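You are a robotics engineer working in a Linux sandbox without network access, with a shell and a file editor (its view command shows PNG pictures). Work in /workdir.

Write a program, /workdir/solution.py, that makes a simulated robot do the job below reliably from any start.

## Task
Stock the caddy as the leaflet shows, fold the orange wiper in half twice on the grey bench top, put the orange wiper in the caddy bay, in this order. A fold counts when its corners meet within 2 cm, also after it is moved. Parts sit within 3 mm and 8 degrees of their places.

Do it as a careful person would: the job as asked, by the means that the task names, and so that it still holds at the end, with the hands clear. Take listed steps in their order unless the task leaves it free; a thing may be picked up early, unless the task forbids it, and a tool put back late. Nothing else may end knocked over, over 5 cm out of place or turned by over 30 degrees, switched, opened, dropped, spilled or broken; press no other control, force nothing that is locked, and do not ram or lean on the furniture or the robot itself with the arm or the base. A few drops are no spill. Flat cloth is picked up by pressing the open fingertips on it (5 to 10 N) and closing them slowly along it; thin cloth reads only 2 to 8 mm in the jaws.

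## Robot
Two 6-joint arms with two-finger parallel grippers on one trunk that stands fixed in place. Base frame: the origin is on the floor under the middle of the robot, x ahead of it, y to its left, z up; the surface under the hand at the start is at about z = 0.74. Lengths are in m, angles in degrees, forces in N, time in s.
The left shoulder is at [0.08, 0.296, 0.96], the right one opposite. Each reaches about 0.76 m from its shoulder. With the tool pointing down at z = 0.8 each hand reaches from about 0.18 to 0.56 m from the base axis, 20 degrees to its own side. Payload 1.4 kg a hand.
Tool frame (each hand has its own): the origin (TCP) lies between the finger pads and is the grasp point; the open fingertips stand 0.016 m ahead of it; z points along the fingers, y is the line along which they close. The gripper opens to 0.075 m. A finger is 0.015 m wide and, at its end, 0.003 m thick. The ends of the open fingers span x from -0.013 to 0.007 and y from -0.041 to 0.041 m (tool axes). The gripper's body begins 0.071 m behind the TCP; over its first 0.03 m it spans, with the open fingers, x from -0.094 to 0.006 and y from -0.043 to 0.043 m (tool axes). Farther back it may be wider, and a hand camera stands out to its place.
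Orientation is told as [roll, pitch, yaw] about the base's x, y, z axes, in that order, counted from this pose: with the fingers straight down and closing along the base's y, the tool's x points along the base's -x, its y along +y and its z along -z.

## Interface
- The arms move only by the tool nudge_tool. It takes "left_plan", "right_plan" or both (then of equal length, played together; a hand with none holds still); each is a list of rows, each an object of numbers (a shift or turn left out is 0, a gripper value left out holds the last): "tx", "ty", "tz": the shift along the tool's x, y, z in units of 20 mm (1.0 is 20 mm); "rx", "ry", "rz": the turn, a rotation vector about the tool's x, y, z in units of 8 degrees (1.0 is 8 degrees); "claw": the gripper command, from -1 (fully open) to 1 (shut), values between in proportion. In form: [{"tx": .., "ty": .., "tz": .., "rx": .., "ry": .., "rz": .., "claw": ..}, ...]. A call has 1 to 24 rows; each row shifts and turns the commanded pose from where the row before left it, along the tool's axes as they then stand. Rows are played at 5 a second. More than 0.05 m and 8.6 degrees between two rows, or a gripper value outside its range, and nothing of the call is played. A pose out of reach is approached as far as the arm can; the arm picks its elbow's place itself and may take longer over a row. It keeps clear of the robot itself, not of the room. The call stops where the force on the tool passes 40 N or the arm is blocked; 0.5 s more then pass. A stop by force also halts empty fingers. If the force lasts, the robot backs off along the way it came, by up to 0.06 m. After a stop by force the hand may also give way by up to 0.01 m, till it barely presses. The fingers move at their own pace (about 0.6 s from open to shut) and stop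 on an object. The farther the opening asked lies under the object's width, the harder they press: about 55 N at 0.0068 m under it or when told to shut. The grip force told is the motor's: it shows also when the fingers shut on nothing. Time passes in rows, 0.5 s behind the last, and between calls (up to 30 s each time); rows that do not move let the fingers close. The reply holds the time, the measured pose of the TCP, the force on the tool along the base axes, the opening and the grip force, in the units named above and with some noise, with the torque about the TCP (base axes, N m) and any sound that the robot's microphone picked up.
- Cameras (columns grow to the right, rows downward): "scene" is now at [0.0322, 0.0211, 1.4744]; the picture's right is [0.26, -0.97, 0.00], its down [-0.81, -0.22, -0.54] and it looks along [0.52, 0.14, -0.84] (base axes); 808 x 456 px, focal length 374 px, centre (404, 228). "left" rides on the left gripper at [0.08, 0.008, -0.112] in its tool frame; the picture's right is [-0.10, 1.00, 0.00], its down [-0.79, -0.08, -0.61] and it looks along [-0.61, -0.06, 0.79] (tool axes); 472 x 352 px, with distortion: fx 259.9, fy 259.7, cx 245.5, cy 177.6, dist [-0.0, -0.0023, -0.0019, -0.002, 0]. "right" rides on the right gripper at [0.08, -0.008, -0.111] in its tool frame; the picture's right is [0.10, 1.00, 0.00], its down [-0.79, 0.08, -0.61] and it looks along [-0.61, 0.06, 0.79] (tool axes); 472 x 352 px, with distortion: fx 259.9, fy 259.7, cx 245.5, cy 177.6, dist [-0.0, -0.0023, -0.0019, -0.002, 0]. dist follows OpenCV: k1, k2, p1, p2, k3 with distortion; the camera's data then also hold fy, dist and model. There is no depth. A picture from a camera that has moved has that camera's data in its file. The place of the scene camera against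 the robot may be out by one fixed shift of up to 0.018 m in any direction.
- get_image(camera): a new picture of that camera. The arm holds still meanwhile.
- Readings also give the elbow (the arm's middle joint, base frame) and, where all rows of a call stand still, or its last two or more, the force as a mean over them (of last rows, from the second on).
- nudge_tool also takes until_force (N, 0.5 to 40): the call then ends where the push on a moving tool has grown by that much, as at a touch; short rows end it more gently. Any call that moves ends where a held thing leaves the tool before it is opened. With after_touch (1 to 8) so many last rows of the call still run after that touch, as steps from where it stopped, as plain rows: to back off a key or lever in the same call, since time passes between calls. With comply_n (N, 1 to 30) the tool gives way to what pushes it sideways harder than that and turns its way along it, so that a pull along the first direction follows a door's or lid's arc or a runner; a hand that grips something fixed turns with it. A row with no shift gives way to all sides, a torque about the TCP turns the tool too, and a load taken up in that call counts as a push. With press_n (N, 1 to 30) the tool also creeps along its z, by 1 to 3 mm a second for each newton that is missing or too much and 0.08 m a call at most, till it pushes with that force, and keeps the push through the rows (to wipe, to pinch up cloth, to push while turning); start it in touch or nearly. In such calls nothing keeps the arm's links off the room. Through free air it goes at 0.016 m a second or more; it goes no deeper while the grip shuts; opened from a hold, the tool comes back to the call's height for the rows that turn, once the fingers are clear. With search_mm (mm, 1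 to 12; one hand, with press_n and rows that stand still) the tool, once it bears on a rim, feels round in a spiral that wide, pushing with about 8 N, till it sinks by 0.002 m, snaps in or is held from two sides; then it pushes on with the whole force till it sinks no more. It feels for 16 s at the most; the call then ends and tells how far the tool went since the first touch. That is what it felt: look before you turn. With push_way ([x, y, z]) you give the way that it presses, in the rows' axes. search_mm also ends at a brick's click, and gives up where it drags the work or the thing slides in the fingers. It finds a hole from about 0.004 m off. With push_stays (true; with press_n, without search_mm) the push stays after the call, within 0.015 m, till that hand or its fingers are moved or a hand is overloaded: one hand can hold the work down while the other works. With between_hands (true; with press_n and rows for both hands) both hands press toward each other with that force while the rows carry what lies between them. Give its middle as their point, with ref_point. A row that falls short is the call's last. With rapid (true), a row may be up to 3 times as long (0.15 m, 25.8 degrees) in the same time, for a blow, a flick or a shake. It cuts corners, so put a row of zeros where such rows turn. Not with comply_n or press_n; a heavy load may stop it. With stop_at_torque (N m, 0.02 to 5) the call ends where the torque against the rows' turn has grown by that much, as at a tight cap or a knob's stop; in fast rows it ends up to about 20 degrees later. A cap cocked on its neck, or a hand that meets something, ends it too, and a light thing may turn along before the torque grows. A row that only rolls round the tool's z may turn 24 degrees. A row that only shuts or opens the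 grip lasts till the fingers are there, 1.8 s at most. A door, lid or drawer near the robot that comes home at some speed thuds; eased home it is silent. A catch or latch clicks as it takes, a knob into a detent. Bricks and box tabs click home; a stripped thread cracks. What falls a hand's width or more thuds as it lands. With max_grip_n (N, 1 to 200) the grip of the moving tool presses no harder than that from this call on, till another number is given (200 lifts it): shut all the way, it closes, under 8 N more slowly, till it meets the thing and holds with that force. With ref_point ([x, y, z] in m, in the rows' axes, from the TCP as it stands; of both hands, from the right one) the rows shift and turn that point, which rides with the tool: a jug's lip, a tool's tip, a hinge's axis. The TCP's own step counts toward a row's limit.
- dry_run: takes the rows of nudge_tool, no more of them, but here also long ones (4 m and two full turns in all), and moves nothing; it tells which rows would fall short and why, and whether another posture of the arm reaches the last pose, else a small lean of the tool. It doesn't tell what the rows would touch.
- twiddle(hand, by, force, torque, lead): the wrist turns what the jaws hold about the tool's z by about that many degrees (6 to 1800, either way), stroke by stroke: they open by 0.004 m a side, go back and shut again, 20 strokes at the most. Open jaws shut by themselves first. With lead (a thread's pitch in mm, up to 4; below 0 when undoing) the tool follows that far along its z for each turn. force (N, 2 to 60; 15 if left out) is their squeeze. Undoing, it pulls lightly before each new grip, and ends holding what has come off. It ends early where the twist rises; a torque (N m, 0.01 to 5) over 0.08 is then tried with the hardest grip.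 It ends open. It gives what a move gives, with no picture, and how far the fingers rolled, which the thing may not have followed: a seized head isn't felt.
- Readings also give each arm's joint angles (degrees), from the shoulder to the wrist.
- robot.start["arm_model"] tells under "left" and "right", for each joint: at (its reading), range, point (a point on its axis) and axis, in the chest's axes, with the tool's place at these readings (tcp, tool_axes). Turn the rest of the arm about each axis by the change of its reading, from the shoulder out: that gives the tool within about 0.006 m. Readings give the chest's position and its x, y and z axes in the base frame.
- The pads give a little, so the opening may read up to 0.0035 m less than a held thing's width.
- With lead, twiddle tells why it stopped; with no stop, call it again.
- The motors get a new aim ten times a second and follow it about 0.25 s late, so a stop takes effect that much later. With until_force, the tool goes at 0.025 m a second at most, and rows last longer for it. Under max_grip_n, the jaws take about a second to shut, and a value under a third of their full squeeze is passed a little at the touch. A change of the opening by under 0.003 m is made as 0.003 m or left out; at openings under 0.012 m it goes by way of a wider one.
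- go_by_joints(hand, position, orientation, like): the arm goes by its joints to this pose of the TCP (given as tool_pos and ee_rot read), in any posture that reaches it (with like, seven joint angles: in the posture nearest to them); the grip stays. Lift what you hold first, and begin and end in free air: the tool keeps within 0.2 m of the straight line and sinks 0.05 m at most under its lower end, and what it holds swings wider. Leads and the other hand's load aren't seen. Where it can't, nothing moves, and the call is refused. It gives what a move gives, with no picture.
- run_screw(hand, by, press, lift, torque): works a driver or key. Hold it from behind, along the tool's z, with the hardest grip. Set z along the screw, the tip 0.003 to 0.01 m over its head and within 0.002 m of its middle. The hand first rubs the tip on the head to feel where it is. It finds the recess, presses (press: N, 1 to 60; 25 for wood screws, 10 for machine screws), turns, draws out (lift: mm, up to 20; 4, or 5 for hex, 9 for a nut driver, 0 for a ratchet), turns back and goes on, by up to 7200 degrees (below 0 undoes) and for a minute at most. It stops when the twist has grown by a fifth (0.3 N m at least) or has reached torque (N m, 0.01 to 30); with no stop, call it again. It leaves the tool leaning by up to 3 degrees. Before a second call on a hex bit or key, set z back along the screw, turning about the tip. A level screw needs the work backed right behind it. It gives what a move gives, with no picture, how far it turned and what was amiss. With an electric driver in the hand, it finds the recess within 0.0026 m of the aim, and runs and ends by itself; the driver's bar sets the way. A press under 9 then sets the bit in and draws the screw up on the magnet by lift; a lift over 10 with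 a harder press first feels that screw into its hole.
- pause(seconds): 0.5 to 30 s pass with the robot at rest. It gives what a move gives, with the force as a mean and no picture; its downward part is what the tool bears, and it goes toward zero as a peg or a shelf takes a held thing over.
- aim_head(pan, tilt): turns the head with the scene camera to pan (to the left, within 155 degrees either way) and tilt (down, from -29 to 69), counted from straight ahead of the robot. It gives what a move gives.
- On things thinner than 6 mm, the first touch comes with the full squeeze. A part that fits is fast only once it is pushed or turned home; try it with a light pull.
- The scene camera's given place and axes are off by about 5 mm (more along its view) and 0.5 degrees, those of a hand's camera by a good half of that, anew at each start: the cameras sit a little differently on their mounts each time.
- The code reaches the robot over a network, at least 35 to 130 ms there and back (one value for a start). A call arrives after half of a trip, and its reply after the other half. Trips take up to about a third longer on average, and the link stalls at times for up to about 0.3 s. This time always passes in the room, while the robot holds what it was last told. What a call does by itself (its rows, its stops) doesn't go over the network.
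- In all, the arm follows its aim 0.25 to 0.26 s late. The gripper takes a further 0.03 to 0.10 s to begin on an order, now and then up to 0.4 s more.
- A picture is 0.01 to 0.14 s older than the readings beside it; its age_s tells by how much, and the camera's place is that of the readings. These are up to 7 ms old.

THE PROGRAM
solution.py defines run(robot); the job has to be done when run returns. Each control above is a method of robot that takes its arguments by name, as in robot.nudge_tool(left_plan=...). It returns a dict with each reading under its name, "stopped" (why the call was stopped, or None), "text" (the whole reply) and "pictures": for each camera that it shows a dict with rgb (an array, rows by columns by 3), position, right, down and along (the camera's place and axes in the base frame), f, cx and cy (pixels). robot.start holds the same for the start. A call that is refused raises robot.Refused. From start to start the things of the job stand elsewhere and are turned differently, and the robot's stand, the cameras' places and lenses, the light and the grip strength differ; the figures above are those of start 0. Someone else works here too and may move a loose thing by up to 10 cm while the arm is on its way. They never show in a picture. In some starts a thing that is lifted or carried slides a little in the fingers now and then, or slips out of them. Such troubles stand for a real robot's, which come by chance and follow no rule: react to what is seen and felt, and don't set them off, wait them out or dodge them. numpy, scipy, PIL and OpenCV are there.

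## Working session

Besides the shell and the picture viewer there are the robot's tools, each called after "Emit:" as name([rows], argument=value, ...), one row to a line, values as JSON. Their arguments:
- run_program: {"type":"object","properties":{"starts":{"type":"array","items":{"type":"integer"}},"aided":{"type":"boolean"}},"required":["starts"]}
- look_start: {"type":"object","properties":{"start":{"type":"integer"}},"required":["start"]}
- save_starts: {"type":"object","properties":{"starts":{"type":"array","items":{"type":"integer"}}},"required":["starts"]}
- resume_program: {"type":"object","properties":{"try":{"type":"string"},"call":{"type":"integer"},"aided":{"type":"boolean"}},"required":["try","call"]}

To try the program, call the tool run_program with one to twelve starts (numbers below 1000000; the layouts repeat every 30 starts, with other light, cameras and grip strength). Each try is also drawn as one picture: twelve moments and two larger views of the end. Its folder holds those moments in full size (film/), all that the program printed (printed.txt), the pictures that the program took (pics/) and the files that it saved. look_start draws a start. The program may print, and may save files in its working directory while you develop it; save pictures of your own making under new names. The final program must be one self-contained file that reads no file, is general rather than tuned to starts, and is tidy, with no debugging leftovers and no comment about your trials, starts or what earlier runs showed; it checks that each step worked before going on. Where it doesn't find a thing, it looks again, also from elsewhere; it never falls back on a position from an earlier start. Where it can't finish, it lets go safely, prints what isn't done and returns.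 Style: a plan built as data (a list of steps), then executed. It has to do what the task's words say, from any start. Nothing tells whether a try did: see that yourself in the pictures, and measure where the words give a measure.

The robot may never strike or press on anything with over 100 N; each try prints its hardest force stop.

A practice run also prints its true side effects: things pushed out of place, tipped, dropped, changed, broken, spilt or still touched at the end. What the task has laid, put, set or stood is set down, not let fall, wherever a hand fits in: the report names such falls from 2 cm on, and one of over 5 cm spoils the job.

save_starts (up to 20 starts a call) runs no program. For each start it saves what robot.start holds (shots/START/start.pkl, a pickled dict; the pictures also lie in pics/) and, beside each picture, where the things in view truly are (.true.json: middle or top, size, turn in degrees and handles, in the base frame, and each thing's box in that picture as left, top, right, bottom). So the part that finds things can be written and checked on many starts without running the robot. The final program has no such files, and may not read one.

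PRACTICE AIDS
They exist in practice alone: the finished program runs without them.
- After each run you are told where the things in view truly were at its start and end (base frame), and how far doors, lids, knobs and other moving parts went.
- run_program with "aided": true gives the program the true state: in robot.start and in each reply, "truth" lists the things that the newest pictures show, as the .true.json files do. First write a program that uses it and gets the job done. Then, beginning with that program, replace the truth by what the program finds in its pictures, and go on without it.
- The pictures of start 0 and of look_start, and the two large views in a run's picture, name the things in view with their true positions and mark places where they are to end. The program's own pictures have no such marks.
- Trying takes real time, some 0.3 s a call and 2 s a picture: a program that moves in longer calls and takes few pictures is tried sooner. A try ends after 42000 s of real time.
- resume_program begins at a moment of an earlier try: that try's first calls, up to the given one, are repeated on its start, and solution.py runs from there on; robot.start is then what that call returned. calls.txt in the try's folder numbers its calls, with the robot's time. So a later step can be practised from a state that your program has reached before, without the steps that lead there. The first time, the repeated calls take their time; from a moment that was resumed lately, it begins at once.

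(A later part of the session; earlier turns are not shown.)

```bash
cd /workdir/dev; cat src/60_wiper.py; cat src/62_handling.py
```

```text
# ---------------------------------------------------------------- seeing the wiper

WIPER_SIDE = 0.292
WIPER_Z = BENCH_Z + 0.002
WIPER_CHART = Chart((0.10, -0.85), (0.90, 0.40), 0.001)


def wiper_cover(view):
    """For each pixel the share that the wiper takes up."""
    red, green, blue = np.moveaxis(view.smooth + 5, -1, 0)
    orange = (red > 2.0 * blue) & (red > 1.45 * green) & (green > 1.27 * blue)
    core = ndimage.binary_opening(orange, np.ones((4, 4)))
    if core.sum() < 250:
        raise Trouble("the wiper is not seen")
    warm = view.rgb[..., 1] - view.rgb[..., 2]
    usual = blurred(warm * core, 4) / np.maximum(blurred(core, 4), 1e-6)
    usual = np.where(ndimage.binary_dilation(core, iterations=12), usual, np.inf)
    return np.where(core, 1, np.clip(warm / np.maximum(usual, 0.5 * np.median(warm[core])), 0, 1)).astype(np.float32)


@dataclass
class Corner:
    """Where two straight stretches of an outline meet: their directions from there, their lengths."""

    point: np.ndarray
    ways: np.ndarray
    lengths: np.ndarray
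    blunt: float
    index: int

    @property
    def angle(self):
        return np.degrees(np.arccos(self.ways[0] @ self.ways[1]))


def line_through(points):
    """The middle and direction of the line that fits points, and their greatest distance from it."""
    offsets = points - points.mean(0)
    way = np.linalg.svd(offsets, full_matrices=False)[2][0]
    return points.mean(0), way * np.sign(way @ offsets[-1]), np.abs(np.cross(offsets, way)[:, 2]).max()


def crossing(a, a_way, b, b_way):
    return a + a_way * np.cross(b - a, b_way)[2] / np.cross(a_way, b_way)[2]


class Outline:
    """The wiper's outline as if it all lay at one height, counter-clockwise from above.

    With near, it is the outline of the piece that shows most around that point.
    """

    def __init__(self, view, near=None, z=WIPER_Z):
        self.view, pixels = view, view.project(WIPER_CHART.points(z))
        self.seen = ~cover(view, grow=3, arms=False)(WIPER_CHART.points(z))
        mask = (view.sample(pixels, blurred(wiper_cover(view), 0.5)) > 0.5) & self.seen
        around = True if near is None else np.linalg.norm(WIPER_CHART.points(near[2]) - near, axis=-1) < 0.07
        self.mask = ndimage.binary_fill_holes(largest_patch(mask, around))
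        if self.mask.sum() < 1000:
            raise Trouble("the wiper is not on the bench")
        border = cv2.findContours(self.mask.astype(np.uint8), cv2.RETR_EXTERNAL, cv2.CHAIN_APPROX_NONE)[0][0]
        places = ndimage.gaussian_filter1d(WIPER_CHART.place(border[:, 0, ::-1]), 1.5, axis=0, mode="wrap")
        run = np.cumsum(np.linalg.norm(places - np.roll(places, 1, 0), axis=1))
        even = np.arange(0, run[-1], 0.001)
        self.points = np.c_[np.stack([np.interp(even, run, each) for each in places.T], 1), np.full(len(even), z)]
        self.sure = WIPER_CHART.read(ndimage.minimum_filter(self.seen, 7), self.points) > 0.5
        self.sure &= ~cover(view)(self.points)
        self.area = self.mask.sum() * WIPER_CHART.cell**2
        self.middle = at_height(WIPER_CHART.place(np.argwhere(self.mask).mean(0)), z)

    def farthest(self, heading):
        return self.points[(self.points @ level(heading)).argmax()]

    def inward_at(self, tip):
        """The heading from a tip of the outline into the cloth."""
        gaps = np.linalg.norm(self.points - tip, axis=1)
        return heading_of(self.points[gaps < gaps.min() + 0.03].mean(0) - tip)

    @cached_property
    def depth(self):
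        return ndimage.distance_transform_edt(self.mask) * WIPER_CHART.cell

    @cached_property
    def creased(self):
        """The share of the cloth's inner part that shows sharp changes in shade."""
        red = self.view.sample(self.view.project(WIPER_CHART.points(self.middle[2])))[..., 0]
        return (ndimage.gaussian_gradient_magnitude(np.log(red + 20), 1.5)[self.depth > 0.02] > 0.017).mean()

    @cached_property
    def corners(self):
        before, after = (unit(np.roll(self.points, shift, 0) - self.points) for shift in (20, -20))
        bend = np.degrees(np.arctan2(np.cross(-before, after)[:, 2], -(before * after).sum(1)))
        corners = []
        for index in np.flatnonzero((bend == ndimage.maximum_filter1d(bend, 41, mode="wrap")) & (bend > 45)):
            sides = [(index + way * np.arange(8, 320)) % len(bend) for way in (1, -1)]
            if not all(self.sure[side[5:22]].all() for side in sides):
                continue
            lengths = [max(n for n in range(20, 313, 4) if n == 20 or line_through(self.points[side[:n]])[2] < 0.004)
                       for side in sides]
            (a, a_way, _), (b, b_way, _) = (line_through(self.points[side[:min(n, 50)]]) for side, n in zip(sides, lengths))
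            point = crossing(a, a_way, b, b_way)
            corners.append(Corner(point, np.array([a_way, b_way]), (np.array(lengths) + 8) / 1000,
                                  np.linalg.norm(self.points - point, axis=1).min(), index))
        return corners

    @cached_property
    def frame(self):
        """The corners of the four straight lines that fit best, counter-clockwise."""
        corners = np.c_[cv2.boxPoints(cv2.minAreaRect(self.points[:, :2].astype(np.float32))), [self.middle[2]] * 4]
        corners = corners[np.argsort(heading_of(corners - self.middle))]
        for reach in (0.04, 0.015, 0.008):
            lines = []
            for start, side in zip(corners, np.roll(corners, -1, 0) - corners):
                share = (self.points - start) @ side / (side @ side)
                near = (np.abs(share - 0.5) < 0.42) & (np.abs(np.cross(self.points - start, unit(side))[:, 2]) < reach)
                lines.append(line_through(self.points[near])[:2] if near.sum() > 20 else (start, unit(side)))
            corners = np.array([crossing(*lines[k - 1], *lines[k]) for k in range(4)])
        return corners

    def misfit(self, length, width):
        """By how much the outline departs from a rectangle of this size."""
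        sides = np.roll(self.frame, -1, 0) - self.frame
        lengths = np.linalg.norm(sides, axis=1)
        outside = np.cross(self.points[:, None] - self.frame, unit(sides))[..., 2].max(1)
        skew = abs(unit(sides[0] - sides[2]) @ (sides[1] - sides[3])) / 2
        dbg('misfit', lengths, round(outside.max(), 4), round(outside.min(), 4), round(skew, 4))  #dbg
        return max(min(np.abs(lengths - np.roll([length, width] * 2, k)).max() for k in (0, 1)),
                   outside.max(), -outside.min() / 2, skew / 2)


PLY_CHART = Chart((-0.03, -0.03), (0.09, 0.07), 0.00075)
# The steps in shade that mark a ply's edge, where it is straight and where it is wavy.
STRAIGHT_STEP, WAVY_STEP = 0.008, 0.018
# Along a ply's edge: the cost of a cell without a mark, the worth of one on the outline, the cost of a bend, the weight of the next cell.
UNMARKED, ON_RIM, BEND, FADING = 0.65, 0.13, 0.08, 0.99


def edge_filter(angle):
    """A filter for sharp steps in shade across a line at an angle to the rows."""
    along, across = np.tensordot(turn_about_z(angle)[:2, :2], np.mgrid[-7:8, -7:8][::-1], 1)
    narrow, wide = (across * np.exp(-((across / width) ** 2 + (along / 2) ** 2) / 2) for width in (0.8, 1.6))
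    return narrow / (narrow * across).sum() - wide / (wide * across).sum()


def ply_marks(shade):
    """How surely each cell lies on a step from shade to light that runs roughly along the rows."""
    slope = ndimage.gaussian_filter(shade, (1.1, 3.0), order=(1, 0))
    straight = (slope - ndimage.median_filter(slope, (9, 1))) / STRAIGHT_STEP
    wavy = np.max([cv2.filter2D(shade.copy(), -1, edge_filter(angle)) for angle in range(-40, 41, 20)], 0) / WAVY_STEP
    return np.maximum(np.clip(straight, 0, 0.88), np.clip(wavy, 0, 1))


def best_runs(gains):
    """For each cell the most that can be gained on a fairly straight way from there to the last column."""
    runs = gains.copy()
    for column in reversed(range(gains.shape[1] - 1)):
        ahead = FADING * runs[:, column + 1]
        runs[:, column] += np.maximum(ahead, ndimage.maximum_filter1d(ahead, 3) - BEND)
    return runs


def ply_corners(view, corner, ways):
    """The top ply's corner near a corner of the folded wiper, and the outline's tips toward either edge.

    ways are the directions of the two edges from that corner. The top ply's edges run
    along the outline, or within it as sharp steps from shade to light.
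    """
    offsets = PLY_CHART.points(0)[..., :2]
    places = corner + offsets @ ways
    pixels, hidden = view.project(places), cover(view, grow=3, arms=False)(places)
    cloth = largest_patch(ndimage.binary_fill_holes(view.sample(pixels, blurred(wiper_cover(view), 0.5)) > 0.5) & ~hidden)
    if cloth.sum() < 1500:
        raise Trouble("the wiper's corner is not seen")
    depth, shade = ndimage.distance_transform_edt(cloth | hidden), np.log(view.sample(pixels)[..., 0] + 20)
    scores = np.zeros(cloth.shape)
    for turned in (np.asarray, np.transpose):
        within, on_rim = ply_marks(turned(shade)) - UNMARKED, ON_RIM - 0.02 * (turned(depth) - 1)
        scores += turned(best_runs(np.select([turned(hidden), turned(depth) > 3.5, turned(depth) > 0], [0, within, on_rim], -1)))
    tips = [(offsets[cloth] @ shares).argmin() for shares in ([1, 0.4], [0.4, 1])]
    return places[cloth][[scores[cloth].argmax(), *tips]]


# ---------------------------------------------------------------- handling the wiper

PLEAT_OPENING = 0.040
SHUT = 0.0
MOST_ROLL = 0.3
# Openings of the jaws: empty, the least with a good hold, the most with one ply, the most with any cloth.
EMPTY, THINNEST, ONE_PLY, THICKEST = 0.0002, 0.0008, 0.0031, 0.018


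@dataclass
class Pinch:
    """A grip on flat cloth: the place between the open fingertips and the way from the first to the second.

    Fingertips that stand on the cloth draw its top ply into a pleat; on the bench astride a corner they
    gather all plies. The hand moves by drift while its fingers close. facing, if given,
    tells which way round the hand has to stand. The second fingertip stands higher than the first by rise.
    """

    place: np.ndarray
    way: np.ndarray
    opening: float = PLEAT_OPENING
    drift: np.ndarray = field(default_factory=lambda: np.zeros(3))
    facing: np.ndarray = None
    cost: float = 0.0
    rise: float = 0.0
    weight: float = 7.0

    def at(self, opening):
        return self.place + self.drift * max(1 - opening / self.opening, 0)

    def moved(self, motion):
        turn = motion[:3, :3]
        return replace(self, place=carry(motion, self.place), way=turn @ self.way, drift=turn @ self.drift,
                       facing=None if self.facing is None else turn @ self.facing)


@dataclass
class Hold:
    """A pinch and the hand's heading and lean for it."""

    pinch: Pinch
    heading: float
    lean: float
    cost: float = 0.0

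    @property
    def axes(self):
        return tool_axes(self.heading, self.lean)

    def pose(self, opening=FULL_OPENING):
        span = np.clip(opening + 0.003, 0.016, self.pinch.opening)
        roll = np.cross(self.pinch.way, UP) * min(self.pinch.rise / span, MOST_ROLL)
        return at_tip(self.pinch.at(opening), Rotation.from_rotvec(roll).as_matrix() @ self.axes)

    def moved(self, motion):
        return replace(self, pinch=self.pinch.moved(motion), heading=self.heading + heading_of(motion[:3, 0]))


def tips(rig, hands=SIDE):
    return {hand: tip_of(rig.arms[hand].pose) for hand in hands}


def holds_for(room, hand, pinch):
    """The ways in which a hand can take a pinch, each with the arm's balls there."""
    holds = [Hold(replace(pinch, facing=level(heading)), heading, lean, pinch.cost + (lean / 25) ** 2)
             for heading in wrapped(heading_of(pinch.way) + np.array([-90, 90])) for lean in range(-20, 56, 5)
             if pinch.facing is None or pinch.facing @ level(heading) > -1e-6]
    poses = np.array([[hold.pose(), hold.pose(0), shifted(hold.pose(), 0.04 * UP)] for hold in holds])
    points, axes = poses[..., :3, 3], poses[..., :3, :3]
    fits = room.arms[hand].reaches(points, axes, 0.012, 5).all(1)
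    twists = wrapped(heading_of(axes[..., 1]) - 90 - heading_of(points - arm_root(hand)))
    balls = [arm_balls(hand, points[:, k], axes[:, k], pinch.opening * (k != 1)) for k in range(poses.shape[1])]
    costs = crowding(np.min([room.clearance(each) for each in balls], 0), 0.015) + ((twists / 70) ** 4).max(1)
    return [(replace(holds[k], cost=holds[k].cost + costs[k]), [(middles[k], radii) for middles, radii in balls])
            for k in np.flatnonzero(fits & (costs < 100))]


def best_holds(room, pinches, idle=None):
    """The cheapest holds, out of several pinches for each hand, that keep the arms apart; and their cost.

    idle holds the balls of an arm that stays where it is.
    """
    options = [[option for pinch in some for option in holds_for(room, hand, pinch)] for hand, some in pinches.items()]
    choices = [(sum(hold.cost for hold, _ in each), *zip(*each)) for each in product(*options)]
    best, least = None, 200
    for cost, holds, balls in sorted(choices, key=lambda choice: choice[0]):
        if cost < least:
            cost += crowding(min(map(balls_apart, balls[0], repeat(idle) if idle else balls[1])) - 0.012, 0.025)
        if cost < least:
            best, least = dict(zip(pinches, holds)), cost
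    return best, least


def choose_holds(room, pinches, idle=None):
    holds, cost = best_holds(room, pinches, idle)
    if holds is None:
        raise Trouble("the hands cannot take the wiper where it lies")
    dbg('chosen', round(cost, 1), [(round(h.heading), h.lean, h.pinch.place[:2]) for h in holds.values()])  #dbg
    return holds


def hover_over(rig, room, holds, height, opening=None):
    travel(rig, room, {hand: shifted(hold.pose(), height * UP) for hand, hold in holds.items()},
           jaws={hand: opening or hold.pinch.opening for hand, hold in holds.items()})


def touch_down(rig, poses, weights):
    """Bring fingertips straight down until they press with their weights; returns how far off they are."""
    rig.settle({hand: shifted(pose, 0.009 * UP) for hand, pose in poses.items()}, within=0.002, step=0.02)
    rig.press({hand: [shifted(pose, z * UP) for z in (0.006, 0.003, 0.001, 0, 0)] for hand, pose in poses.items()},
              {hand: [-share * weights[hand] * UP for share in (0, 0, 0, 0.5, 1)] for hand in poses})
    misses = {hand: tips(rig)[hand] - tip_of(pose) for hand, pose in poses.items()}
    dbg('touch', {hand: (np.round(1e3 * misses[hand], 1), rig.arms[hand].force) for hand in poses})  #dbg
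    return {hand: np.clip(miss, (-0.01, -0.01, -0.004), (0.01, 0.01, 0.03)) for hand, miss in misses.items()}


def lift_off(rig, weights, height=0.025, opening=None):
    """Take the weights off the fingertips before they rise, so that they do not skid."""
    rises, shares = (0, 0, 0.003, 0.01, height), (0.6, 0.2, 0, 0, 0)
    rig.press({hand: [shifted(rig.arms[hand].pose, rise * UP) for rise in rises] for hand in weights},
              {hand: [-share * weight * UP for share in shares] for hand, weight in weights.items()},
              None if opening is None else dict.fromkeys(weights, [opening] * len(rises)))


def pinch_up(rig, holds):
    """Press the fingertips on the cloth, close them along it and lift; returns the holds that caught it, as they came about."""
    weights = {hand: hold.pinch.weight for hand, hold in holds.items()}
    misses = touch_down(rig, {hand: hold.pose() for hand, hold in holds.items()}, weights)
    for until, push in ((0.014, 3.3), (SHUT, 1.6)):
        for _ in range(3):
            count = int(max(max(rig.arms[hand].opening for hand in holds) - until, 0) / 0.0036) + 1
            openings = {hand: line(rig.arms[hand].opening, until, count) for hand in holds}
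            ways = {hand: [shifted(hold.pose(each), misses[hand]) if hold.pinch.drift.any() else hold.pose() for each in openings[hand]]
                    for hand, hold in holds.items()}
            forces = {hand: [push * unit(hold.pinch.drift) - weights[hand] * UP] * count for hand, hold in holds.items()}
            if not rig.press(ways, forces, openings):
                break
    lift_off(rig, weights, opening=SHUT)
    [rig.look(hand) for hand in holds]; W('closed')  #dbg
    dbg('closed', [rig.arms[hand].opening for hand in holds])  #dbg
    return {hand: hold.moved(pose_of(at_height(misses[hand], 0))) for hand, hold in holds.items()
            if THINNEST <= rig.arms[hand].opening < THICKEST}


def close_on(rig, holds):
    caught = pinch_up(rig, holds)
    if len(caught) < len(holds):
        raise Trouble("the fingers did not catch the wiper")
    return caught


def lead_wiper(rig, room, tracks, ends, shares=None, step=0.025, **options):
    """Lead fingertips along equally long lists of points while the hands turn toward end axes."""
    wishes = {}
    for hand, track in tracks.items():
        start = rig.arms[hand].pose
        end = at_tip(track[-1], ends[hand])
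        shares = line(0, 1, len(track)) if shares is None else shares
        wishes[hand] = [at_tip(point, turning(hand, start, end, share)) for point, share in zip(track, shares)]
    follow(rig, room, wishes, step=step, **options)
    if any(rig.arms[hand].opening < EMPTY for hand in tracks):
        raise Trouble("the wiper slipped out of the fingers")


def line(start, end, count):
    return np.linspace(start, end, count + 1)[1:]


def carry_wiper(rig, room, tops, axes, **options):
    """Lift the held cloth and bring the fingertips to their tops, turning it on the way."""
    starts = tips(rig, tops)
    first, last = (np.mean(list(each.values()), 0) for each in (starts, tops))
    shares = line(0, 1, 10)
    late, early = np.clip(1.6 * shares - 0.6, 0, 1), np.minimum(2 * shares, 1)
    across, up = (late, early) if last[2] > first[2] + 0.05 else (shares, shares**3)
    middles = first + (last - first) * np.c_[across, across, up]
    tracks = {}
    for hand in tops:
        out, goal = starts[hand] - first, tops[hand] - last
        turns = heading_of(out) + wrapped(heading_of(goal) - heading_of(out)) * across
        spans = line(np.linalg.norm(out[:2]), np.linalg.norm(goal[:2]), len(shares))
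        tracks[hand] = middles + level(turns) * spans[:, None] + shares[:, None] * goal[2] * UP
    lead_wiper(rig, room, tracks, axes, across, step=0.03, rest=3, **options)


def span_of(rig):
    return np.linalg.norm(np.subtract(*tips(rig).values()))


def park(rig, room, hands=SIDE):
    away = [hand for hand in hands if gap(rig.arms[hand].pose, park_pose(hand))[0] > 0.05]
    if away:
        travel(rig, room, {hand: park_pose(hand) for hand in away})


def look_over(rig, room):
    """The wiper's outline with the hands out of the way; where it does not show, the head looks round."""
    park(rig, room)
    outline = None
    for pan in (0, -25, 25):
        if pan:
            rig.take(rig.robot.aim_head(pan=pan, tilt=HEAD_TILT))
        with suppress(Trouble):
            outline = Outline(rig.look("scene"))
            break
    if pan:
        rig.take(rig.robot.aim_head(pan=0, tilt=HEAD_TILT))
    if outline is None:
        raise Trouble("the wiper is not found")
    dbg_survey(outline)  #dbg
    if not pan and (room.floor(outline.points) == BENCH_Z).all():
        follow_caddy(rig, room, outline.view)
    return outline


def let_go(rig, room, hands=SIDE):
    """Bring held cloth down well within the bench's edge, open the hands and take them out of the way."""
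    holding = {hand: tip for hand, tip in tips(rig, hands).items() if rig.arms[hand].opening < THICKEST and tip[2] > WIPER_Z + 0.035}
    with suppress(Trouble):
        if holding:
            inward = max(room.front + 0.15 - min(tip[0] for tip in holding.values()), 0) * level(0)
            tracks = {hand: [tip + inward / 2, *line(tip + inward, at_height(tip + inward, WIPER_Z + 0.02), 4)] for hand, tip in holding.items()}
            lead_wiper(rig, room, tracks, {hand: rig.arms[hand].pose[:3, :3] for hand in holding})
    rig.shift(dict.fromkeys(hands, 0.003 * UP), jaws=dict.fromkeys(hands, PLEAT_OPENING), rest=2)
    park(rig, room, hands)
```

```bash
cd /workdir/dev; cat build.py; cat X2.sh; cat B.sh; cat T.sh; cat x10.py; cat plan.py; cat ed.py; ls /workdir | head -30; ls /workdir/tries 2>/dev/null | tail -15
```

```text
#!/usr/bin/env python3
"""build.py [exp.py|dev|final] [start to use when resuming] : solution.py from src/ (+ dbg + experiment); also lib.py for offline use"""
import sys,glob,os,re,pickle
import numpy as np
os.chdir(os.path.dirname(os.path.abspath(__file__)))
src=''.join(open(f).read() for f in sorted(glob.glob('src/*.py')))
cal=pickle.load(open('calcache.pkl','rb')) if os.path.exists('calcache.pkl') else {}
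L=lambda a:np.round(a,6).tolist()
for f in sorted(glob.glob('../runs/*/s*_cal.pkl')):
    c=pickle.load(open(f,'rb'))
    if int(f.split('/')[2].split('_')[0])<=136:
        for a,b in c['arms'].values():
            if len(a)==12: a[8]-=0.001
    if c.get('sig') and len(c['arms']['left'][0])==12: cal[c['sig']]=dict(start=int(f.split('/')[2].split('start')[1]),caddy=L(c['caddy']),scene=L(c['scene']),arms={h:(L(a),L(b)) for h,(a,b) in c['arms'].items()})
pickle.dump(cal,open('calcache.pkl','wb'))
use=[s for s,c in cal.items() if len(sys.argv)>2 and c['start']==int(sys.argv[2])]
d=open('dbg.py').read()+f'\n_CAL={cal!r}\n_USE={use[0] if use else None}\n'
open('lib.py','w').write(src+'\n'+d+'\n_D.on=False\n')
if len(sys.argv)>1:
    if sys.argv[1]=='final':
        out=''.join(l for l in src.splitlines(True) if not l.rstrip().endswith('#dbg')).rstrip()+'\n'
    else:
        out=src+'\n'+d+'\n'+(open(sys.argv[1]).read() if sys.argv[1]!='dev' else '')+'\n_run=run\ndef run(robot):\n    try: _run(Rec(robot))\n    except Exception:\n        import traceback; dbg(traceback.format_exc()[-900:])\n'
    compile(out,'solution.py','exec'); open('../solution.py','w').write(out)
#!/bin/bash
# X2.sh template RUN call [args]
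cd /workdir/dev; cat xlib.py $1 > tmpl.py; python3 X.py tmpl.py "${4:-None}" $2 $3
#!/bin/bash
# B.sh template 'args' [start] [lib]
cd /workdir/dev; (cat ${4:-loop.py}; sed "s/ARGS/$2/" $1) > cur.py; python3 build.py cur.py ${3:-25}
#!/bin/bash
R=$(ls -d /workdir/runs/*_start* | tail -1); [ -n "$1" ] && R=/workdir/runs/$1; grep -a "ST \|PLIES\|TROUBLE\|Error\|line \|closed \[\|CRASH" $R/log.txt | grep -av "wiper closed" | sed 's/^\[[0-9]*s c\([0-9]*\) t[0-9.]*\] \(ST \)\?/c\1 /' | cut -c1-${2:-120}
def run(robot):
    rig,room=begin(robot,IDS); plan=make_plan()
    for k in ARGS:
        step=plan[k]; dbg_step(step,rig,room); step.do(rig,room); dbg('ST RESULT',_D.tag,step.check(rig,room))
real_run=run
def layout_of(robot):
    return _CAL.get(start_sig(robot),{}).get('start')
def run(robot):
    n=layout_of(robot); parts,_D.until=ARGS
    with suppress(TimeUp):
        if n is None: _D.until+=100; return real_run(robot)
        rig,caddy=dev_setup(robot); plan=make_plan()
        if n in parts: room=replace(find_room(rig.look('scene'),rig.arms),caddy=caddy)
        else: room=dev_room(caddy,rig.arms); plan=plan[-7:]
        while True:
            dbg('DONE',execute(plan,rig,room)); plan=plan[-7:]
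def sub(f,a,b,n=1):
    f='src/'+f if '/' not in f else f
    s=open(f).read(); assert a in s,(f,a); open(f,'w').write(s.replace(a,b) if n==0 else s.replace(a,b,n))
def between(f,a,b,new):
    f='src/'+f if '/' not in f else f
    s=open(f).read(); i=s.index(a); j=s.index(b,i) if b else len(s); open(f,'w').write(s[:i]+new+s[j:])
W,H,S,F,R,ST,SV='60_wiper.py','62_handling.py','64_spreading.py','66_folding.py','90_run.py','50_stocking.py','45_survey.py'
dev
pics
runs
shots
solution.py
start0
view
```

```bash
cd /workdir/dev; ./X2.sh x10.py 211_start10 101 '[]'
```

```text
(no output)
```

Emit:
resume_program(try="211_start10", call=101, aided=true)

```text
start 10: the program ran to its end; ended at 179 s after 1 calls; force stops 0; side effects: none; picture: runs/213_start10/film.png
truly, at the start (base frame, m): oil bottle middle [0.657, 0.218, 0.784], turned -141.0 degrees; spirit bottle middle [0.432, 0.379, 0.778], turned 60.0 degrees; grease pot middle [0.621, 0.282, 0.764], turned 175.0 degrees; polish bottle middle [0.462, 0.266, 0.774], turned -141.0 degrees; brass brush middle [0.516, 0.292, 0.781], turned -58.0 degrees; go gauge middle [0.35, 0.187, 0.773], turned -100.0 degrees; loupe middle [0.541, 0.198, 0.761], turned 136.0 degrees; no-go gauge middle [0.447, 0.313, 0.773], turned -69.0 degrees; bristle brush middle [0.448, 0.192, 0.781], turned -62.0 degrees; orange wiper middle [0.545, -0.233, 0.762], its own corners [[0.55, -0.249, 0.741], [0.5, -0.331, 0.749], [0.569, -0.22, 0.741], [0.552, -0.126, 0.741]], 21% lying open; grey bench top top [0.648, -0.16, 0.74], turned -90.0 degrees; caddy bay top [0.448, 0.055, 0.744], turned -90.0 degrees; care caddy middle [0.498, 0.055, 0.752], turned -90.0 degrees
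truly, at the end (base frame, m): oil bottle middle [0.657, 0.218, 0.784], turned -141.0 degrees; spirit bottle middle [0.432, 0.379, 0.778], turned 60.0 degrees; grease pot middle [0.621, 0.282, 0.764], turned 175.0 degrees; polish bottle middle [0.462, 0.266, 0.774], turned -141.0 degrees; swab tube middle [0.716, 0.376, 0.78], turned 49.0 degrees; brass brush middle [0.516, 0.292, 0.781], turned -58.0 degrees; no-go gauge middle [0.447, 0.313, 0.773], turned -69.0 degrees; orange wiper middle [0.419, -0.244, 0.742], its own corners [[0.354, -0.096, 0.747], [0.346, -0.391, 0.748], [0.348, -0.39, 0.741], [0.353, -0.093, 0.745]], 51% lying open; grey bench top top [0.648, -0.16, 0.74], turned -90.0 degrees; caddy bay top [0.448, 0.055, 0.744], turned -90.0 degrees; care caddy middle [0.498, 0.055, 0.752], turned -90.0 degrees
```

```bash
cd /workdir/dev; cat > ../solution.py <<'E'
def run(robot):
    print(robot.start["time"])
E
```

```text
(no output)
```

Emit:
run_program(starts=[10], aided=true)

```text
start 10: the program ran to its end; ended at 0 s after 0 calls; force stops 0; side effects: none; picture: runs/214_start10/film.png
truly, at the start (base frame, m): oil bottle middle [0.657, 0.218, 0.784], turned -141.0 degrees; spirit bottle middle [0.432, 0.379, 0.778], turned 60.0 degrees; grease pot middle [0.621, 0.282, 0.764], turned 175.0 degrees; polish bottle middle [0.462, 0.266, 0.774], turned -141.0 degrees; brass brush middle [0.516, 0.292, 0.781], turned -58.0 degrees; go gauge middle [0.35, 0.187, 0.773], turned -100.0 degrees; loupe middle [0.541, 0.198, 0.761], turned 136.0 degrees; no-go gauge middle [0.447, 0.313, 0.773], turned -69.0 degrees; bristle brush middle [0.448, 0.192, 0.781], turned -62.0 degrees; orange wiper middle [0.545, -0.233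, 0.762], its own corners [[0.55, -0.249, 0.741], [0.5, -0.331, 0.749], [0.569, -0.22, 0.741], [0.552, -0.126, 0.741]], 21% lying open; grey bench top top [0.648, -0.16, 0.74], turned -90.0 degrees; caddy bay top [0.448, 0.055, 0.744], turned -90.0 degrees; care caddy middle [0.498, 0.055, 0.752], turned -90.0 degrees
truly, at the end (base frame, m): oil bottle middle [0.657, 0.218, 0.784], turned -141.0 degrees; spirit bottle middle [0.432, 0.379, 0.778], turned 60.0 degrees; grease pot middle [0.621, 0.282, 0.764], turned 175.0 degrees; polish bottle middle [0.462, 0.266, 0.774], turned -141.0 degrees; brass brush middle [0.516, 0.292, 0.781], turned -58.0 degrees; go gauge middle [0.35, 0.187, 0.773], turned -100.0 degrees; loupe middle [0.541, 0.198, 0.761], turned 136.0 degrees; no-go gauge middle [0.447, 0.313, 0.773], turned -69.0 degrees; bristle brush middle [0.448, 0.192, 0.781], turned -62.0 degrees; orange wiper middle [0.545, -0.233, 0.762], its own corners [[0.55, -0.249, 0.741], [0.5, -0.331, 0.749], [0.569, -0.22, 0.741], [0.552, -0.126, 0.741]], 21% lying open; grey bench top top [0.648, -0.16, 0.74], turned -90.0 degrees; caddy bay top [0.448, 0.055, 0.744], turned -90.0 degrees; care caddy middle [0.498, 0.055, 0.752], turned -90.0 degrees
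0.0
```

```bash
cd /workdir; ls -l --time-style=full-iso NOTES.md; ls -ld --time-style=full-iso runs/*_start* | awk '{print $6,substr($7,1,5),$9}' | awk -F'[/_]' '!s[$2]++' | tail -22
```

```text
-rw-r--r-- 1 agent agent 8711 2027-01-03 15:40:32.121304612 +0000 NOTES.md
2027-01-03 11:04 runs/193_start0
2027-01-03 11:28 runs/194_start0
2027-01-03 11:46 runs/195_start11
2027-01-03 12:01 runs/196_start11
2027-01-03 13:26 runs/197_start0
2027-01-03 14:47 runs/198_start0
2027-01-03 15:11 runs/199_start0
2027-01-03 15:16 runs/200_start0
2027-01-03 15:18 runs/201_start0
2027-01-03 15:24 runs/202_start0
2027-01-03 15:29 runs/203_start0
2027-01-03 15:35 runs/204_start0
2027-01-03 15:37 runs/205_start0
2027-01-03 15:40 runs/206_start0
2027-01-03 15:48 runs/207_start0
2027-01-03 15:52 runs/208_start0
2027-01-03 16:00 runs/209_start0
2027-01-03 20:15 runs/210_start0
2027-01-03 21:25 runs/211_start0
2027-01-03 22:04 runs/212_start10
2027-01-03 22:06 runs/213_start10
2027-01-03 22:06 runs/214_start10
```

```bash
cd /workdir/dev; cat dbg.py | head -120; cat tv.py; cat pl.py | head -40
```

```text
# ---- dev only
import pickle as _pk, time as _time, os as _os
np.set_printoptions(precision=4, suppress=True, linewidth=200)
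class _D: n=0; t0=_time.time(); truth={}; calls=0; time=0; on=True; last=None; tag=''
def dbg(*a):
    if _D.on: print(f'[{_time.time()-_D.t0:.0f}s c{_D.calls} t{_D.time}]',*a,file=open('log.txt','a'))
    else: print(*a)
def dbg_move(rig,hand,reply,options):
    arm=rig.arms[hand]
    print(f'c{_D.calls} t{reply["time"]}',hand,'at',arm.point,'off',np.round((arm.read[:3,3]-pose_at(hand,arm.aim)[:3,3])*1e3,1),np.round(arm.angles-arm.aim,2),'F',arm.force,'open',arm.opening,options,reply['stopped'],
          [l for l in reply['text'].split('\n') if not l.startswith(('left_','right_','time:','chest','head pan')) and 'joints allow' not in l],file=open('moves.txt','a'))
def dbg_view(rig,camera,view):
    view.n=_D.n; d=dict(vars(view)); d['rgb']=np.clip(np.round(view.rgb),0,255).astype(np.uint8)
    view.n=_D.n
    _pk.dump(dict(view=d,cam=camera,truth=_D.truth,calls=_D.calls),open(f'v{_D.n:03d}_{camera}.pkl','wb')); _D.n+=1
def dbg_save(name,**k):
    if _D.on: _pk.dump(k,open(f's{_D.n:03d}_{name}.pkl','wb'))
def dbg_img(name,im):
    if _D.on: cv2.imwrite(f'i{_D.n:03d}_{name}.png',np.clip(im,0,255).astype(np.uint8)[...,::-1])
class Rec:
    def __init__(s,r):
        s._r=r; s.start=r.start; s.Refused=r.Refused; s._t(r.start)
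    def _t(s,rep):
        _D.last=rep; _D.time=rep.get('time',_D.time)
        _D.truth={**_D.truth,**{t['name']:t for t in rep.get('truth') or []}}
    def __getattr__(s,n):
        def f(**k):
            rep=getattr(s._r,n)(**k); _D.calls+=1; s._t(rep); return rep
        return f
def load_view(f):
    d=_pk.load(open(f,'rb')); v=View.__new__(View); v.arms_in_view=[]; vars(v).update(d['view']); v.rgb=v.rgb.astype(np.float32); v.truth=d['truth']; v.cam=d['cam']; v.calls=d['calls']; v.n=f[-14:]
    if int(f.split('/')[-2].split('_')[0])<=136 and v.tool is not None: v.pose=shifted(v.pose,-0.001*UP); v.tool=shifted(v.tool,-0.001*UP)
    return v
def start_sig(robot):
    p=robot.start['pictures']; return tuple(np.round(np.r_[p['scene']['position'],robot.start['head pan, tilt']],3).tolist())
def dev_setup(robot,park=True):
    rig=Rig(robot); sig=start_sig(robot) if {'left','scene'}<=set(robot.start.get('pictures',{})) else None
    if park:
        rig.swing({h:park_pose(h) for h in SIDE}); rig.take(robot.aim_head(pan=0,tilt=57))
    if sig in _CAL or (sig is None and _USE):
        c=_CAL[sig or _USE]
        for h,a in rig.arms.items(): a.errors,a.camera_error=map(np.array,c['arms'][h])
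        rig.scene_error=np.array(c['scene']); caddy=np.array(c['caddy'])
    else:
        view=rig.look('scene'); seen=find_caddy(view)
        caddy=calibrate(rig,find_room(view,rig.arms))
        rig.scene_error=fit_scene_camera(view,caddy,seen)
    dbg_save('cal',sig=sig,caddy=caddy,arms={h:(a.errors,a.camera_error) for h,a in rig.arms.items()},scene=rig.scene_error)
    _D.caddy=caddy
    return rig,caddy
def mine(points): return np.array(points)
def W(tag=''):
    if 'orange wiper' not in _D.truth: return
    w=_D.truth['orange wiper']; c=mine(w['own_corners']); tag=='_' or dbg('wiper',tag,np.round(c,3).tolist(),w['lies_open'],w['top_z'],'sides',np.round(np.linalg.norm(c-np.roll(c,1,0),axis=1),3)); return c
def dev_room(caddy,arms=None):
    cx,cy=caddy[:2,3]
    lx,ly=_D.truth['leaflet']['centre'][:2] if 'leaflet' in _D.truth else (cx+0.35,cy-0.08)
    return Room(arms or {h:Arm(h) for h in SIDE},caddy,cx-0.19,cy+0.385,pose_of([lx,ly,BENCH_Z])@turn_about_z(_D.truth['leaflet']['yaw']+90 if 'leaflet' in _D.truth else 0)@small_motion([-0.097,0,0,0,np.radians(LEAFLET_LEAN),0]),{**{k:Part(k,at_height(carry(caddy,k.socket),BAY_Z)) for k in KINDS},**{k.name:Part(k,at_height(_D.truth[k.name]['centre'],BENCH_Z)) for k in KINDS if k.name in _D.truth}})
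def FE(tag):
    c=W(tag)
    if c is None: return
    d=lambda i,j:np.linalg.norm(c[i]-c[j]); dbg(tag,'fold1 err',np.round(min([d(0,1),d(2,3)],[d(0,3),d(1,2)],key=max),4),'all',round(max(d(i,j) for i in range(4) for j in range(i)),4))
def survey(rig,tag):
    o=Outline(rig.look('scene')); dbg('#',tag,round(o.area,4)); dbg('tips',[(np.round(c.point[:2],3).tolist(),round(c.angle),c.lengths.tolist(),round(float(c.blunt),3)) for c in o.corners]); FE('# '+tag); return o
def SE(tag):
    c=W(tag)
    if c is None: return
    pairs=min([(0,1),(3,2)],[(0,3),(1,2)],key=lambda ps:max(np.linalg.norm(c[i]-c[j]) for i,j in ps))
    u=unit(at_height(c[list(pairs[0])].mean(0)-c[list(pairs[1])].mean(0),0)); u*=np.sign(u[0]); w=np.cross(u,UP)
    dbg('strip errors (along, out)',[(np.round(c[i,:2],3).tolist(),np.round(1e3*np.array([(c[i]-c[j])@u,(c[i]-c[j])@w,c[i,2]-c[j,2]])).tolist()) for i,j in pairs])

def true_of(room,kind):
    t=_D.truth.get(kind.name); c=_D.truth.get('care caddy')
    if not t or not c: return None
    M=getattr(_D,'M',None)
    if M is None: M=_D.M=_D.caddy@np.linalg.inv(caddy_pose(*c['centre'][:2],c['yaw']+90))
    return carry(M,t['centre']),t['tilt']
def dbg_part(tag,view,room,part,*a):
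    t=true_of(room,part.kind)
    dbg(tag,getattr(view,'n',''),part.kind.name,np.round(a,2),*(() if t is None else ('err',np.round(1e3*(part.middle-t[0]),1),'tilt',round(part.tilt,1),t[1])))

def dbg_sink(tag,rig,room,seat):
    a=rig.arms['left']; p=room.held.moved(a.pose); t=true_of(room,seat.kind); fw=unit(np.cross(UP,a.pose[:3,1]))*-1; R=np.array([fw,np.cross(UP,fw),UP])
    dbg(tag,seat.kind.name[:6],'est',np.round(1e3*R@(p.foot-seat.foot),1),*(() if t is None else ('true',np.round(1e3*R@(t[0]-seat.kind.seat(_D.caddy).middle),1),'tilt',t[1])),'F',np.round(R@a.force,1),'lean',round(np.degrees(np.arccos(-a.pose[2,2]))))
def order_corners(c):
    """ids of the true corners from the bottom of the stack to its top"""
    near=np.argsort(c[:,0])[:2]; far=np.argsort(c[:,0])[2:]; nl,nr=sorted(near,key=lambda k:-c[k,1]); fl,fr=sorted(far,key=lambda k:-c[k,1]); _D.ids=[fr,nr,nl,fl]
def fmt(p): return '('+','.join(f'{1e3*x:.0f}' for x in p)+')'
def ST(tag):
    c=W('_')
    if c is None or not hasattr(_D,'ids'): return
    c=c[_D.ids]
    if np.linalg.norm(c[0]-c[3])>0.2: dbg('ST',tag,'L',fmt(c[2]-c[3]),'R',fmt(c[1]-c[0]))
    else: dbg('ST',tag,*[fmt(p) for p in c[1:]-c[0]],'all',round(1e3*pdist(c).max()))
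def dbg_plies(hem,seen,outline):
    c=W('_'); n=_D.n-len(seen)
    dbg('PLIES',n,*[f'{h[0]} {fmt((s[1]-s[0])[:2])}{fmt((s[2]-s[0])[:2])}={1e3*pdist(s).max():.0f}' for h,s in seen.items()]); ST('look')
    dbg_save('plies',tag=_D.tag,hem=hem.corners,seen=seen,all=None if c is None or not hasattr(_D,'ids') else c[_D.ids],views={h:n+k for k,h in enumerate(seen)},scene=outline.view.n)
def dbg_behind(view,places):
    c=W('_'); dbg('BEHIND',view.n,round(float(view.sample(view.project(places), wiper_cover(view)).mean()),2),'' if c is None or not hasattr(_D,'ids') else np.round(1e3*(c[_D.ids,2]-BENCH_Z)))
def dbg_flat():
    c=W('flat')
    if c is not None: order_corners(c)
def dbg_survey(o):
    dbg('#',_D.tag,round(o.area,4),'view',_D.n-1); FE('# '+_D.tag)
    if _D.tag!='spread': ST(_D.tag)
def dbg_trouble(e):
    import traceback
    dbg('TROUBLE',_D.tag,e)
    if not isinstance(e,Trouble): dbg('CRASH',traceback.format_exc())
_TAGS={'spread the wiper out':'spread','fold the wiper in half':'fold1','smooth the first fold':'iron1','fold the wiper in half again':'fold2','smooth the second fold':'iron2','put the wiper into the bay':'stow','smooth the wiper in the bay':'bay'}
from scipy.spatial.distance import pdist
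class TimeUp(Exception): pass
def dbg_step(step,rig,room):
    _D.tag=_TAGS.get(step.name,step.name.replace('put the ','').replace(' into its socket','').replace(' ','_'))
    if _D.time>getattr(_D,'until',1e9) and (_D.tag=='spread' or _D.time>_D.until+250): raise TimeUp()
def dbg_result(step,room,ok):
    dbg('RESULT',room.goes[-1].replace(' ','') if _D.tag=='spread' and room.goes else _D.tag,ok)
import sys,re,glob,numpy as np,cv2
from lib import *
import lib; lib.dbg=lambda *a:None
cols,half,px=int(sys.argv[1]),float(sys.argv[2]),int(sys.argv[3]); ims=[]
for a in sys.argv[4:]:
    R,ns=a.split(':'); R=R.replace('_','_start')
    for n in ns.split(','):
        v=load_view(glob.glob(f'../runs/{R}/v{int(n):03d}_*.pkl')[0]); o=Outline(v,z=BENCH_Z+0.005)
        ch=Chart(o.middle[:2]-half,o.middle[:2]+half,2*half/px); im=np.clip(v.sample(v.project(ch.points(BENCH_Z+0.005)))*1.1,0,255).astype(np.uint8)[::-1,::-1,::-1].copy(); im=cv2.resize(im,(px,px))
        cv2.putText(im,R[9:]+':'+n,(2,12),0,0.45,(0,0,0)); ims.append(im)
while len(ims)%cols: ims.append(ims[0]*0)
cv2.imwrite('../view/v.png',np.vstack([np.hstack(ims[i:i+cols]) for i in range(0,len(ims),cols)]))
import sys,re,glob,numpy as np,pickle,cv2
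from lib import *
import lib; lib.dbg=lambda *a:None
ims=[]
for pat in sys.argv[2:]:
 for f in sorted(glob.glob(f'../runs/{pat}_*/s*_plies.pkl')):
    d=pickle.load(open(f,'rb')); R=f.rsplit('/',1)[0]
    if not re.fullmatch(sys.argv[1],d['tag']): continue
    hem=Hem(d['hem']); o=Outline(load_view(glob.glob(f"{R}/v{d['scene']:03d}_*.pkl")[0]))
    for h,n in d['views'].items():
        two=len(d['views'])==2; k=h if two else 'right'; v=load_view(glob.glob(f'{R}/v{n:03d}_*.pkl')[0]); P=ply_corners(v,hem.corners[k],hem.ways(k)); c=d['all']
        c=np.zeros((2,3)) if c is None else c[[3,2]] if two and h=='left' else c[:2] if two else c
        ch=Chart(hem.corners[k][:2]-[0.035,0.04 if k=='right' else 0.07],hem.corners[k][:2]+[0.075,0.07 if k=='right' else 0.04],0.11/200); pts=ch.points(hem.corners[k][2])
        im=np.clip(v.sample(v.project(pts))*1.1,0,255).astype(np.uint8)[::-1,::-1,::-1].copy(); im=cv2.resize(im,(200,200))
        px=lambda p:tuple((199-(p[:2]-pts[0,0,:2])/ch.cell)[::-1].astype(int).tolist())
        for p,col in zip(c,[(255,0,0),(0,255,0),(255,255,0),(255,0,255)]): cv2.circle(im,px(v.on_plane(v.project(p),hem.corners[k][2])),2,col,-1)
        for j,p in enumerate(P): cv2.circle(im,px(p),6,(0,0,0) if j else (255,255,255),1)
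        cv2.putText(im,f"{R[17:]}:{n} {d['tag']}",(2,12),0,0.42,(0,0,0)); cv2.putText(im,f"s{1e3*pdist(P).max():.0f} m{1e3*o.misfit(HALF_SIDE,HALF_SIDE*(1+two)):.0f} t{1e3*pdist(c[:,:2]).max():.0f}/{1e3*pdist(c).max():.0f}",(2,28),0,0.45,(0,0,0)); ims.append(im)
while len(ims)%7: ims.append(ims[0]*0)
cv2.imwrite('../view/v.png',np.vstack([np.hstack(ims[i:i+7]) for i in range(0,len(ims),7)]))
```

```bash
cd /workdir/runs; for r in 211_* 212_*; do grep -a "creased\|SURVEY\|RESULT\|PLIES" $r/log.txt | grep -a -i "fold2\|iron2\|bay\|stow\|creased" | sed "s/^\[[0-9]*s c\([0-9]*\) t\([0-9]*\)[.0-9]*\]/${r#*start} c\1/" | cut -c1-70; done | head -150
```

```text
0 c167 RESULT fold2 False
10 c125 RESULT fold2 True
10 c125 ST creased 0.362
10 c148 ST creased 0.029
10 c166 RESULT iron2 True
10 c183 RESULT stow True
10 c202 RESULT bay True
11 c453 RESULT fold2 False
11 c474 RESULT fold2 False
11 c500 RESULT fold2 True
11 c500 ST creased 0.128
11 c522 ST creased 0.203
11 c565 RESULT iron2 False
2 c202 RESULT fold2 True
2 c202 ST creased 0.233
2 c226 ST creased 0.195
2 c267 RESULT iron2 False
2 c430 RESULT fold2 True
2 c430 ST creased 0.007
2 c450 RESULT iron2 True
2 c468 RESULT stow True
2 c486 RESULT bay True
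22 c264 RESULT fold2 True
22 c264 ST creased 0.384
22 c285 ST creased 0.075
22 c303 RESULT iron2 False
5 c155 RESULT fold2 True
5 c155 ST creased 0.53
5 c179 ST creased 0.374
5 c220 RESULT iron2 False
5 c669 RESULT fold2 True
5 c669 ST creased 0.234
5 c691 ST creased 0.246
5 c734 RESULT iron2 False
6 c181 RESULT fold2 True
6 c181 ST creased 0.326
6 c205 ST creased 0.006
6 c225 RESULT iron2 True
6 c242 RESULT stow True
6 c260 RESULT bay True
6 c396 RESULT fold2 True
6 c396 ST creased 0.297
6 c419 ST creased 0.045
6 c436 RESULT iron2 True
6 c452 RESULT stow True
6 c471 RESULT bay True
8 c337 RESULT fold2 True
8 c337 ST creased 0.087
8 c357 RESULT iron2 True
8 c374 RESULT stow True
8 c393 RESULT bay True
8 c600 RESULT fold2 True
8 c600 ST creased 0.109
8 c625 ST creased 0.049
8 c643 RESULT iron2 True
8 c660 RESULT stow False
9 c189 RESULT fold2 True
9 c189 ST creased 0.395
9 c212 ST creased 0.344
9 c252 RESULT iron2 False
10 c24 ST RESULT fold2 True
10 c24 ST creased 0.38
10 c84 ST RESULT iron2 False
10 c101 ST RESULT stow True
10 c131 ST RESULT bay True
```

```bash
cd /workdir/dev; cat > fl.py <<'E'
import sys,re,glob,numpy as np,cv2
from lib import *
import lib; lib.dbg=lambda *a:None
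items=[]
for R in sorted(glob.glob('../runs/211_*')+glob.glob('../runs/212_*')):
    for m in re.finditer(r'# (fold2|iron2|stow|bay) [\d.]+ view (\d+)',open(R+'/log.txt').read()):
        items.append((R,m[1],int(m[2])))
print(len(items)); ims=[]; px=150; out=[]
for R,tag,n in items:
    v=load_view(glob.glob(f'{R}/v{n:03d}_*.pkl')[0]); z=(BAY_Z if tag in('stow','bay') else BENCH_Z)+0.005; o=Outline(v,z=z)
    if o.area>0.03: continue
    ch=Chart(o.middle[:2]-0.095,o.middle[:2]+0.095,0.001); full=v.sample(v.project(ch.points(z)))
    out.append((R[8:].replace('start',''),tag,n,full,WIPER_CHART.read(o.depth,ch.points(z)),o.creased))
    im=np.clip(full*1.1,0,255).astype(np.uint8)[::-1,::-1,::-1].copy(); im=cv2.resize(im,(px,px),interpolation=cv2.INTER_AREA)
    cv2.putText(im,f'{len(out)-1} {R[17:]}:{n} {tag[0]} {o.creased:.2f}',(1,10),0,0.38,(0,0,0)); ims.append(im)
import pickle; pickle.dump(out,open('fl.pkl','wb'))
cols=10
while len(ims)%cols: ims.append(ims[0]*0)
cv2.imwrite('../view/v.png',np.vstack([np.hstack(ims[i:i+cols]) for i in range(0,len(ims),cols)]))
E
python3 build.py; time python3 fl.py
```

```text
59
real	0m14.544s
user	0m14.220s
sys	0m0.935s
```

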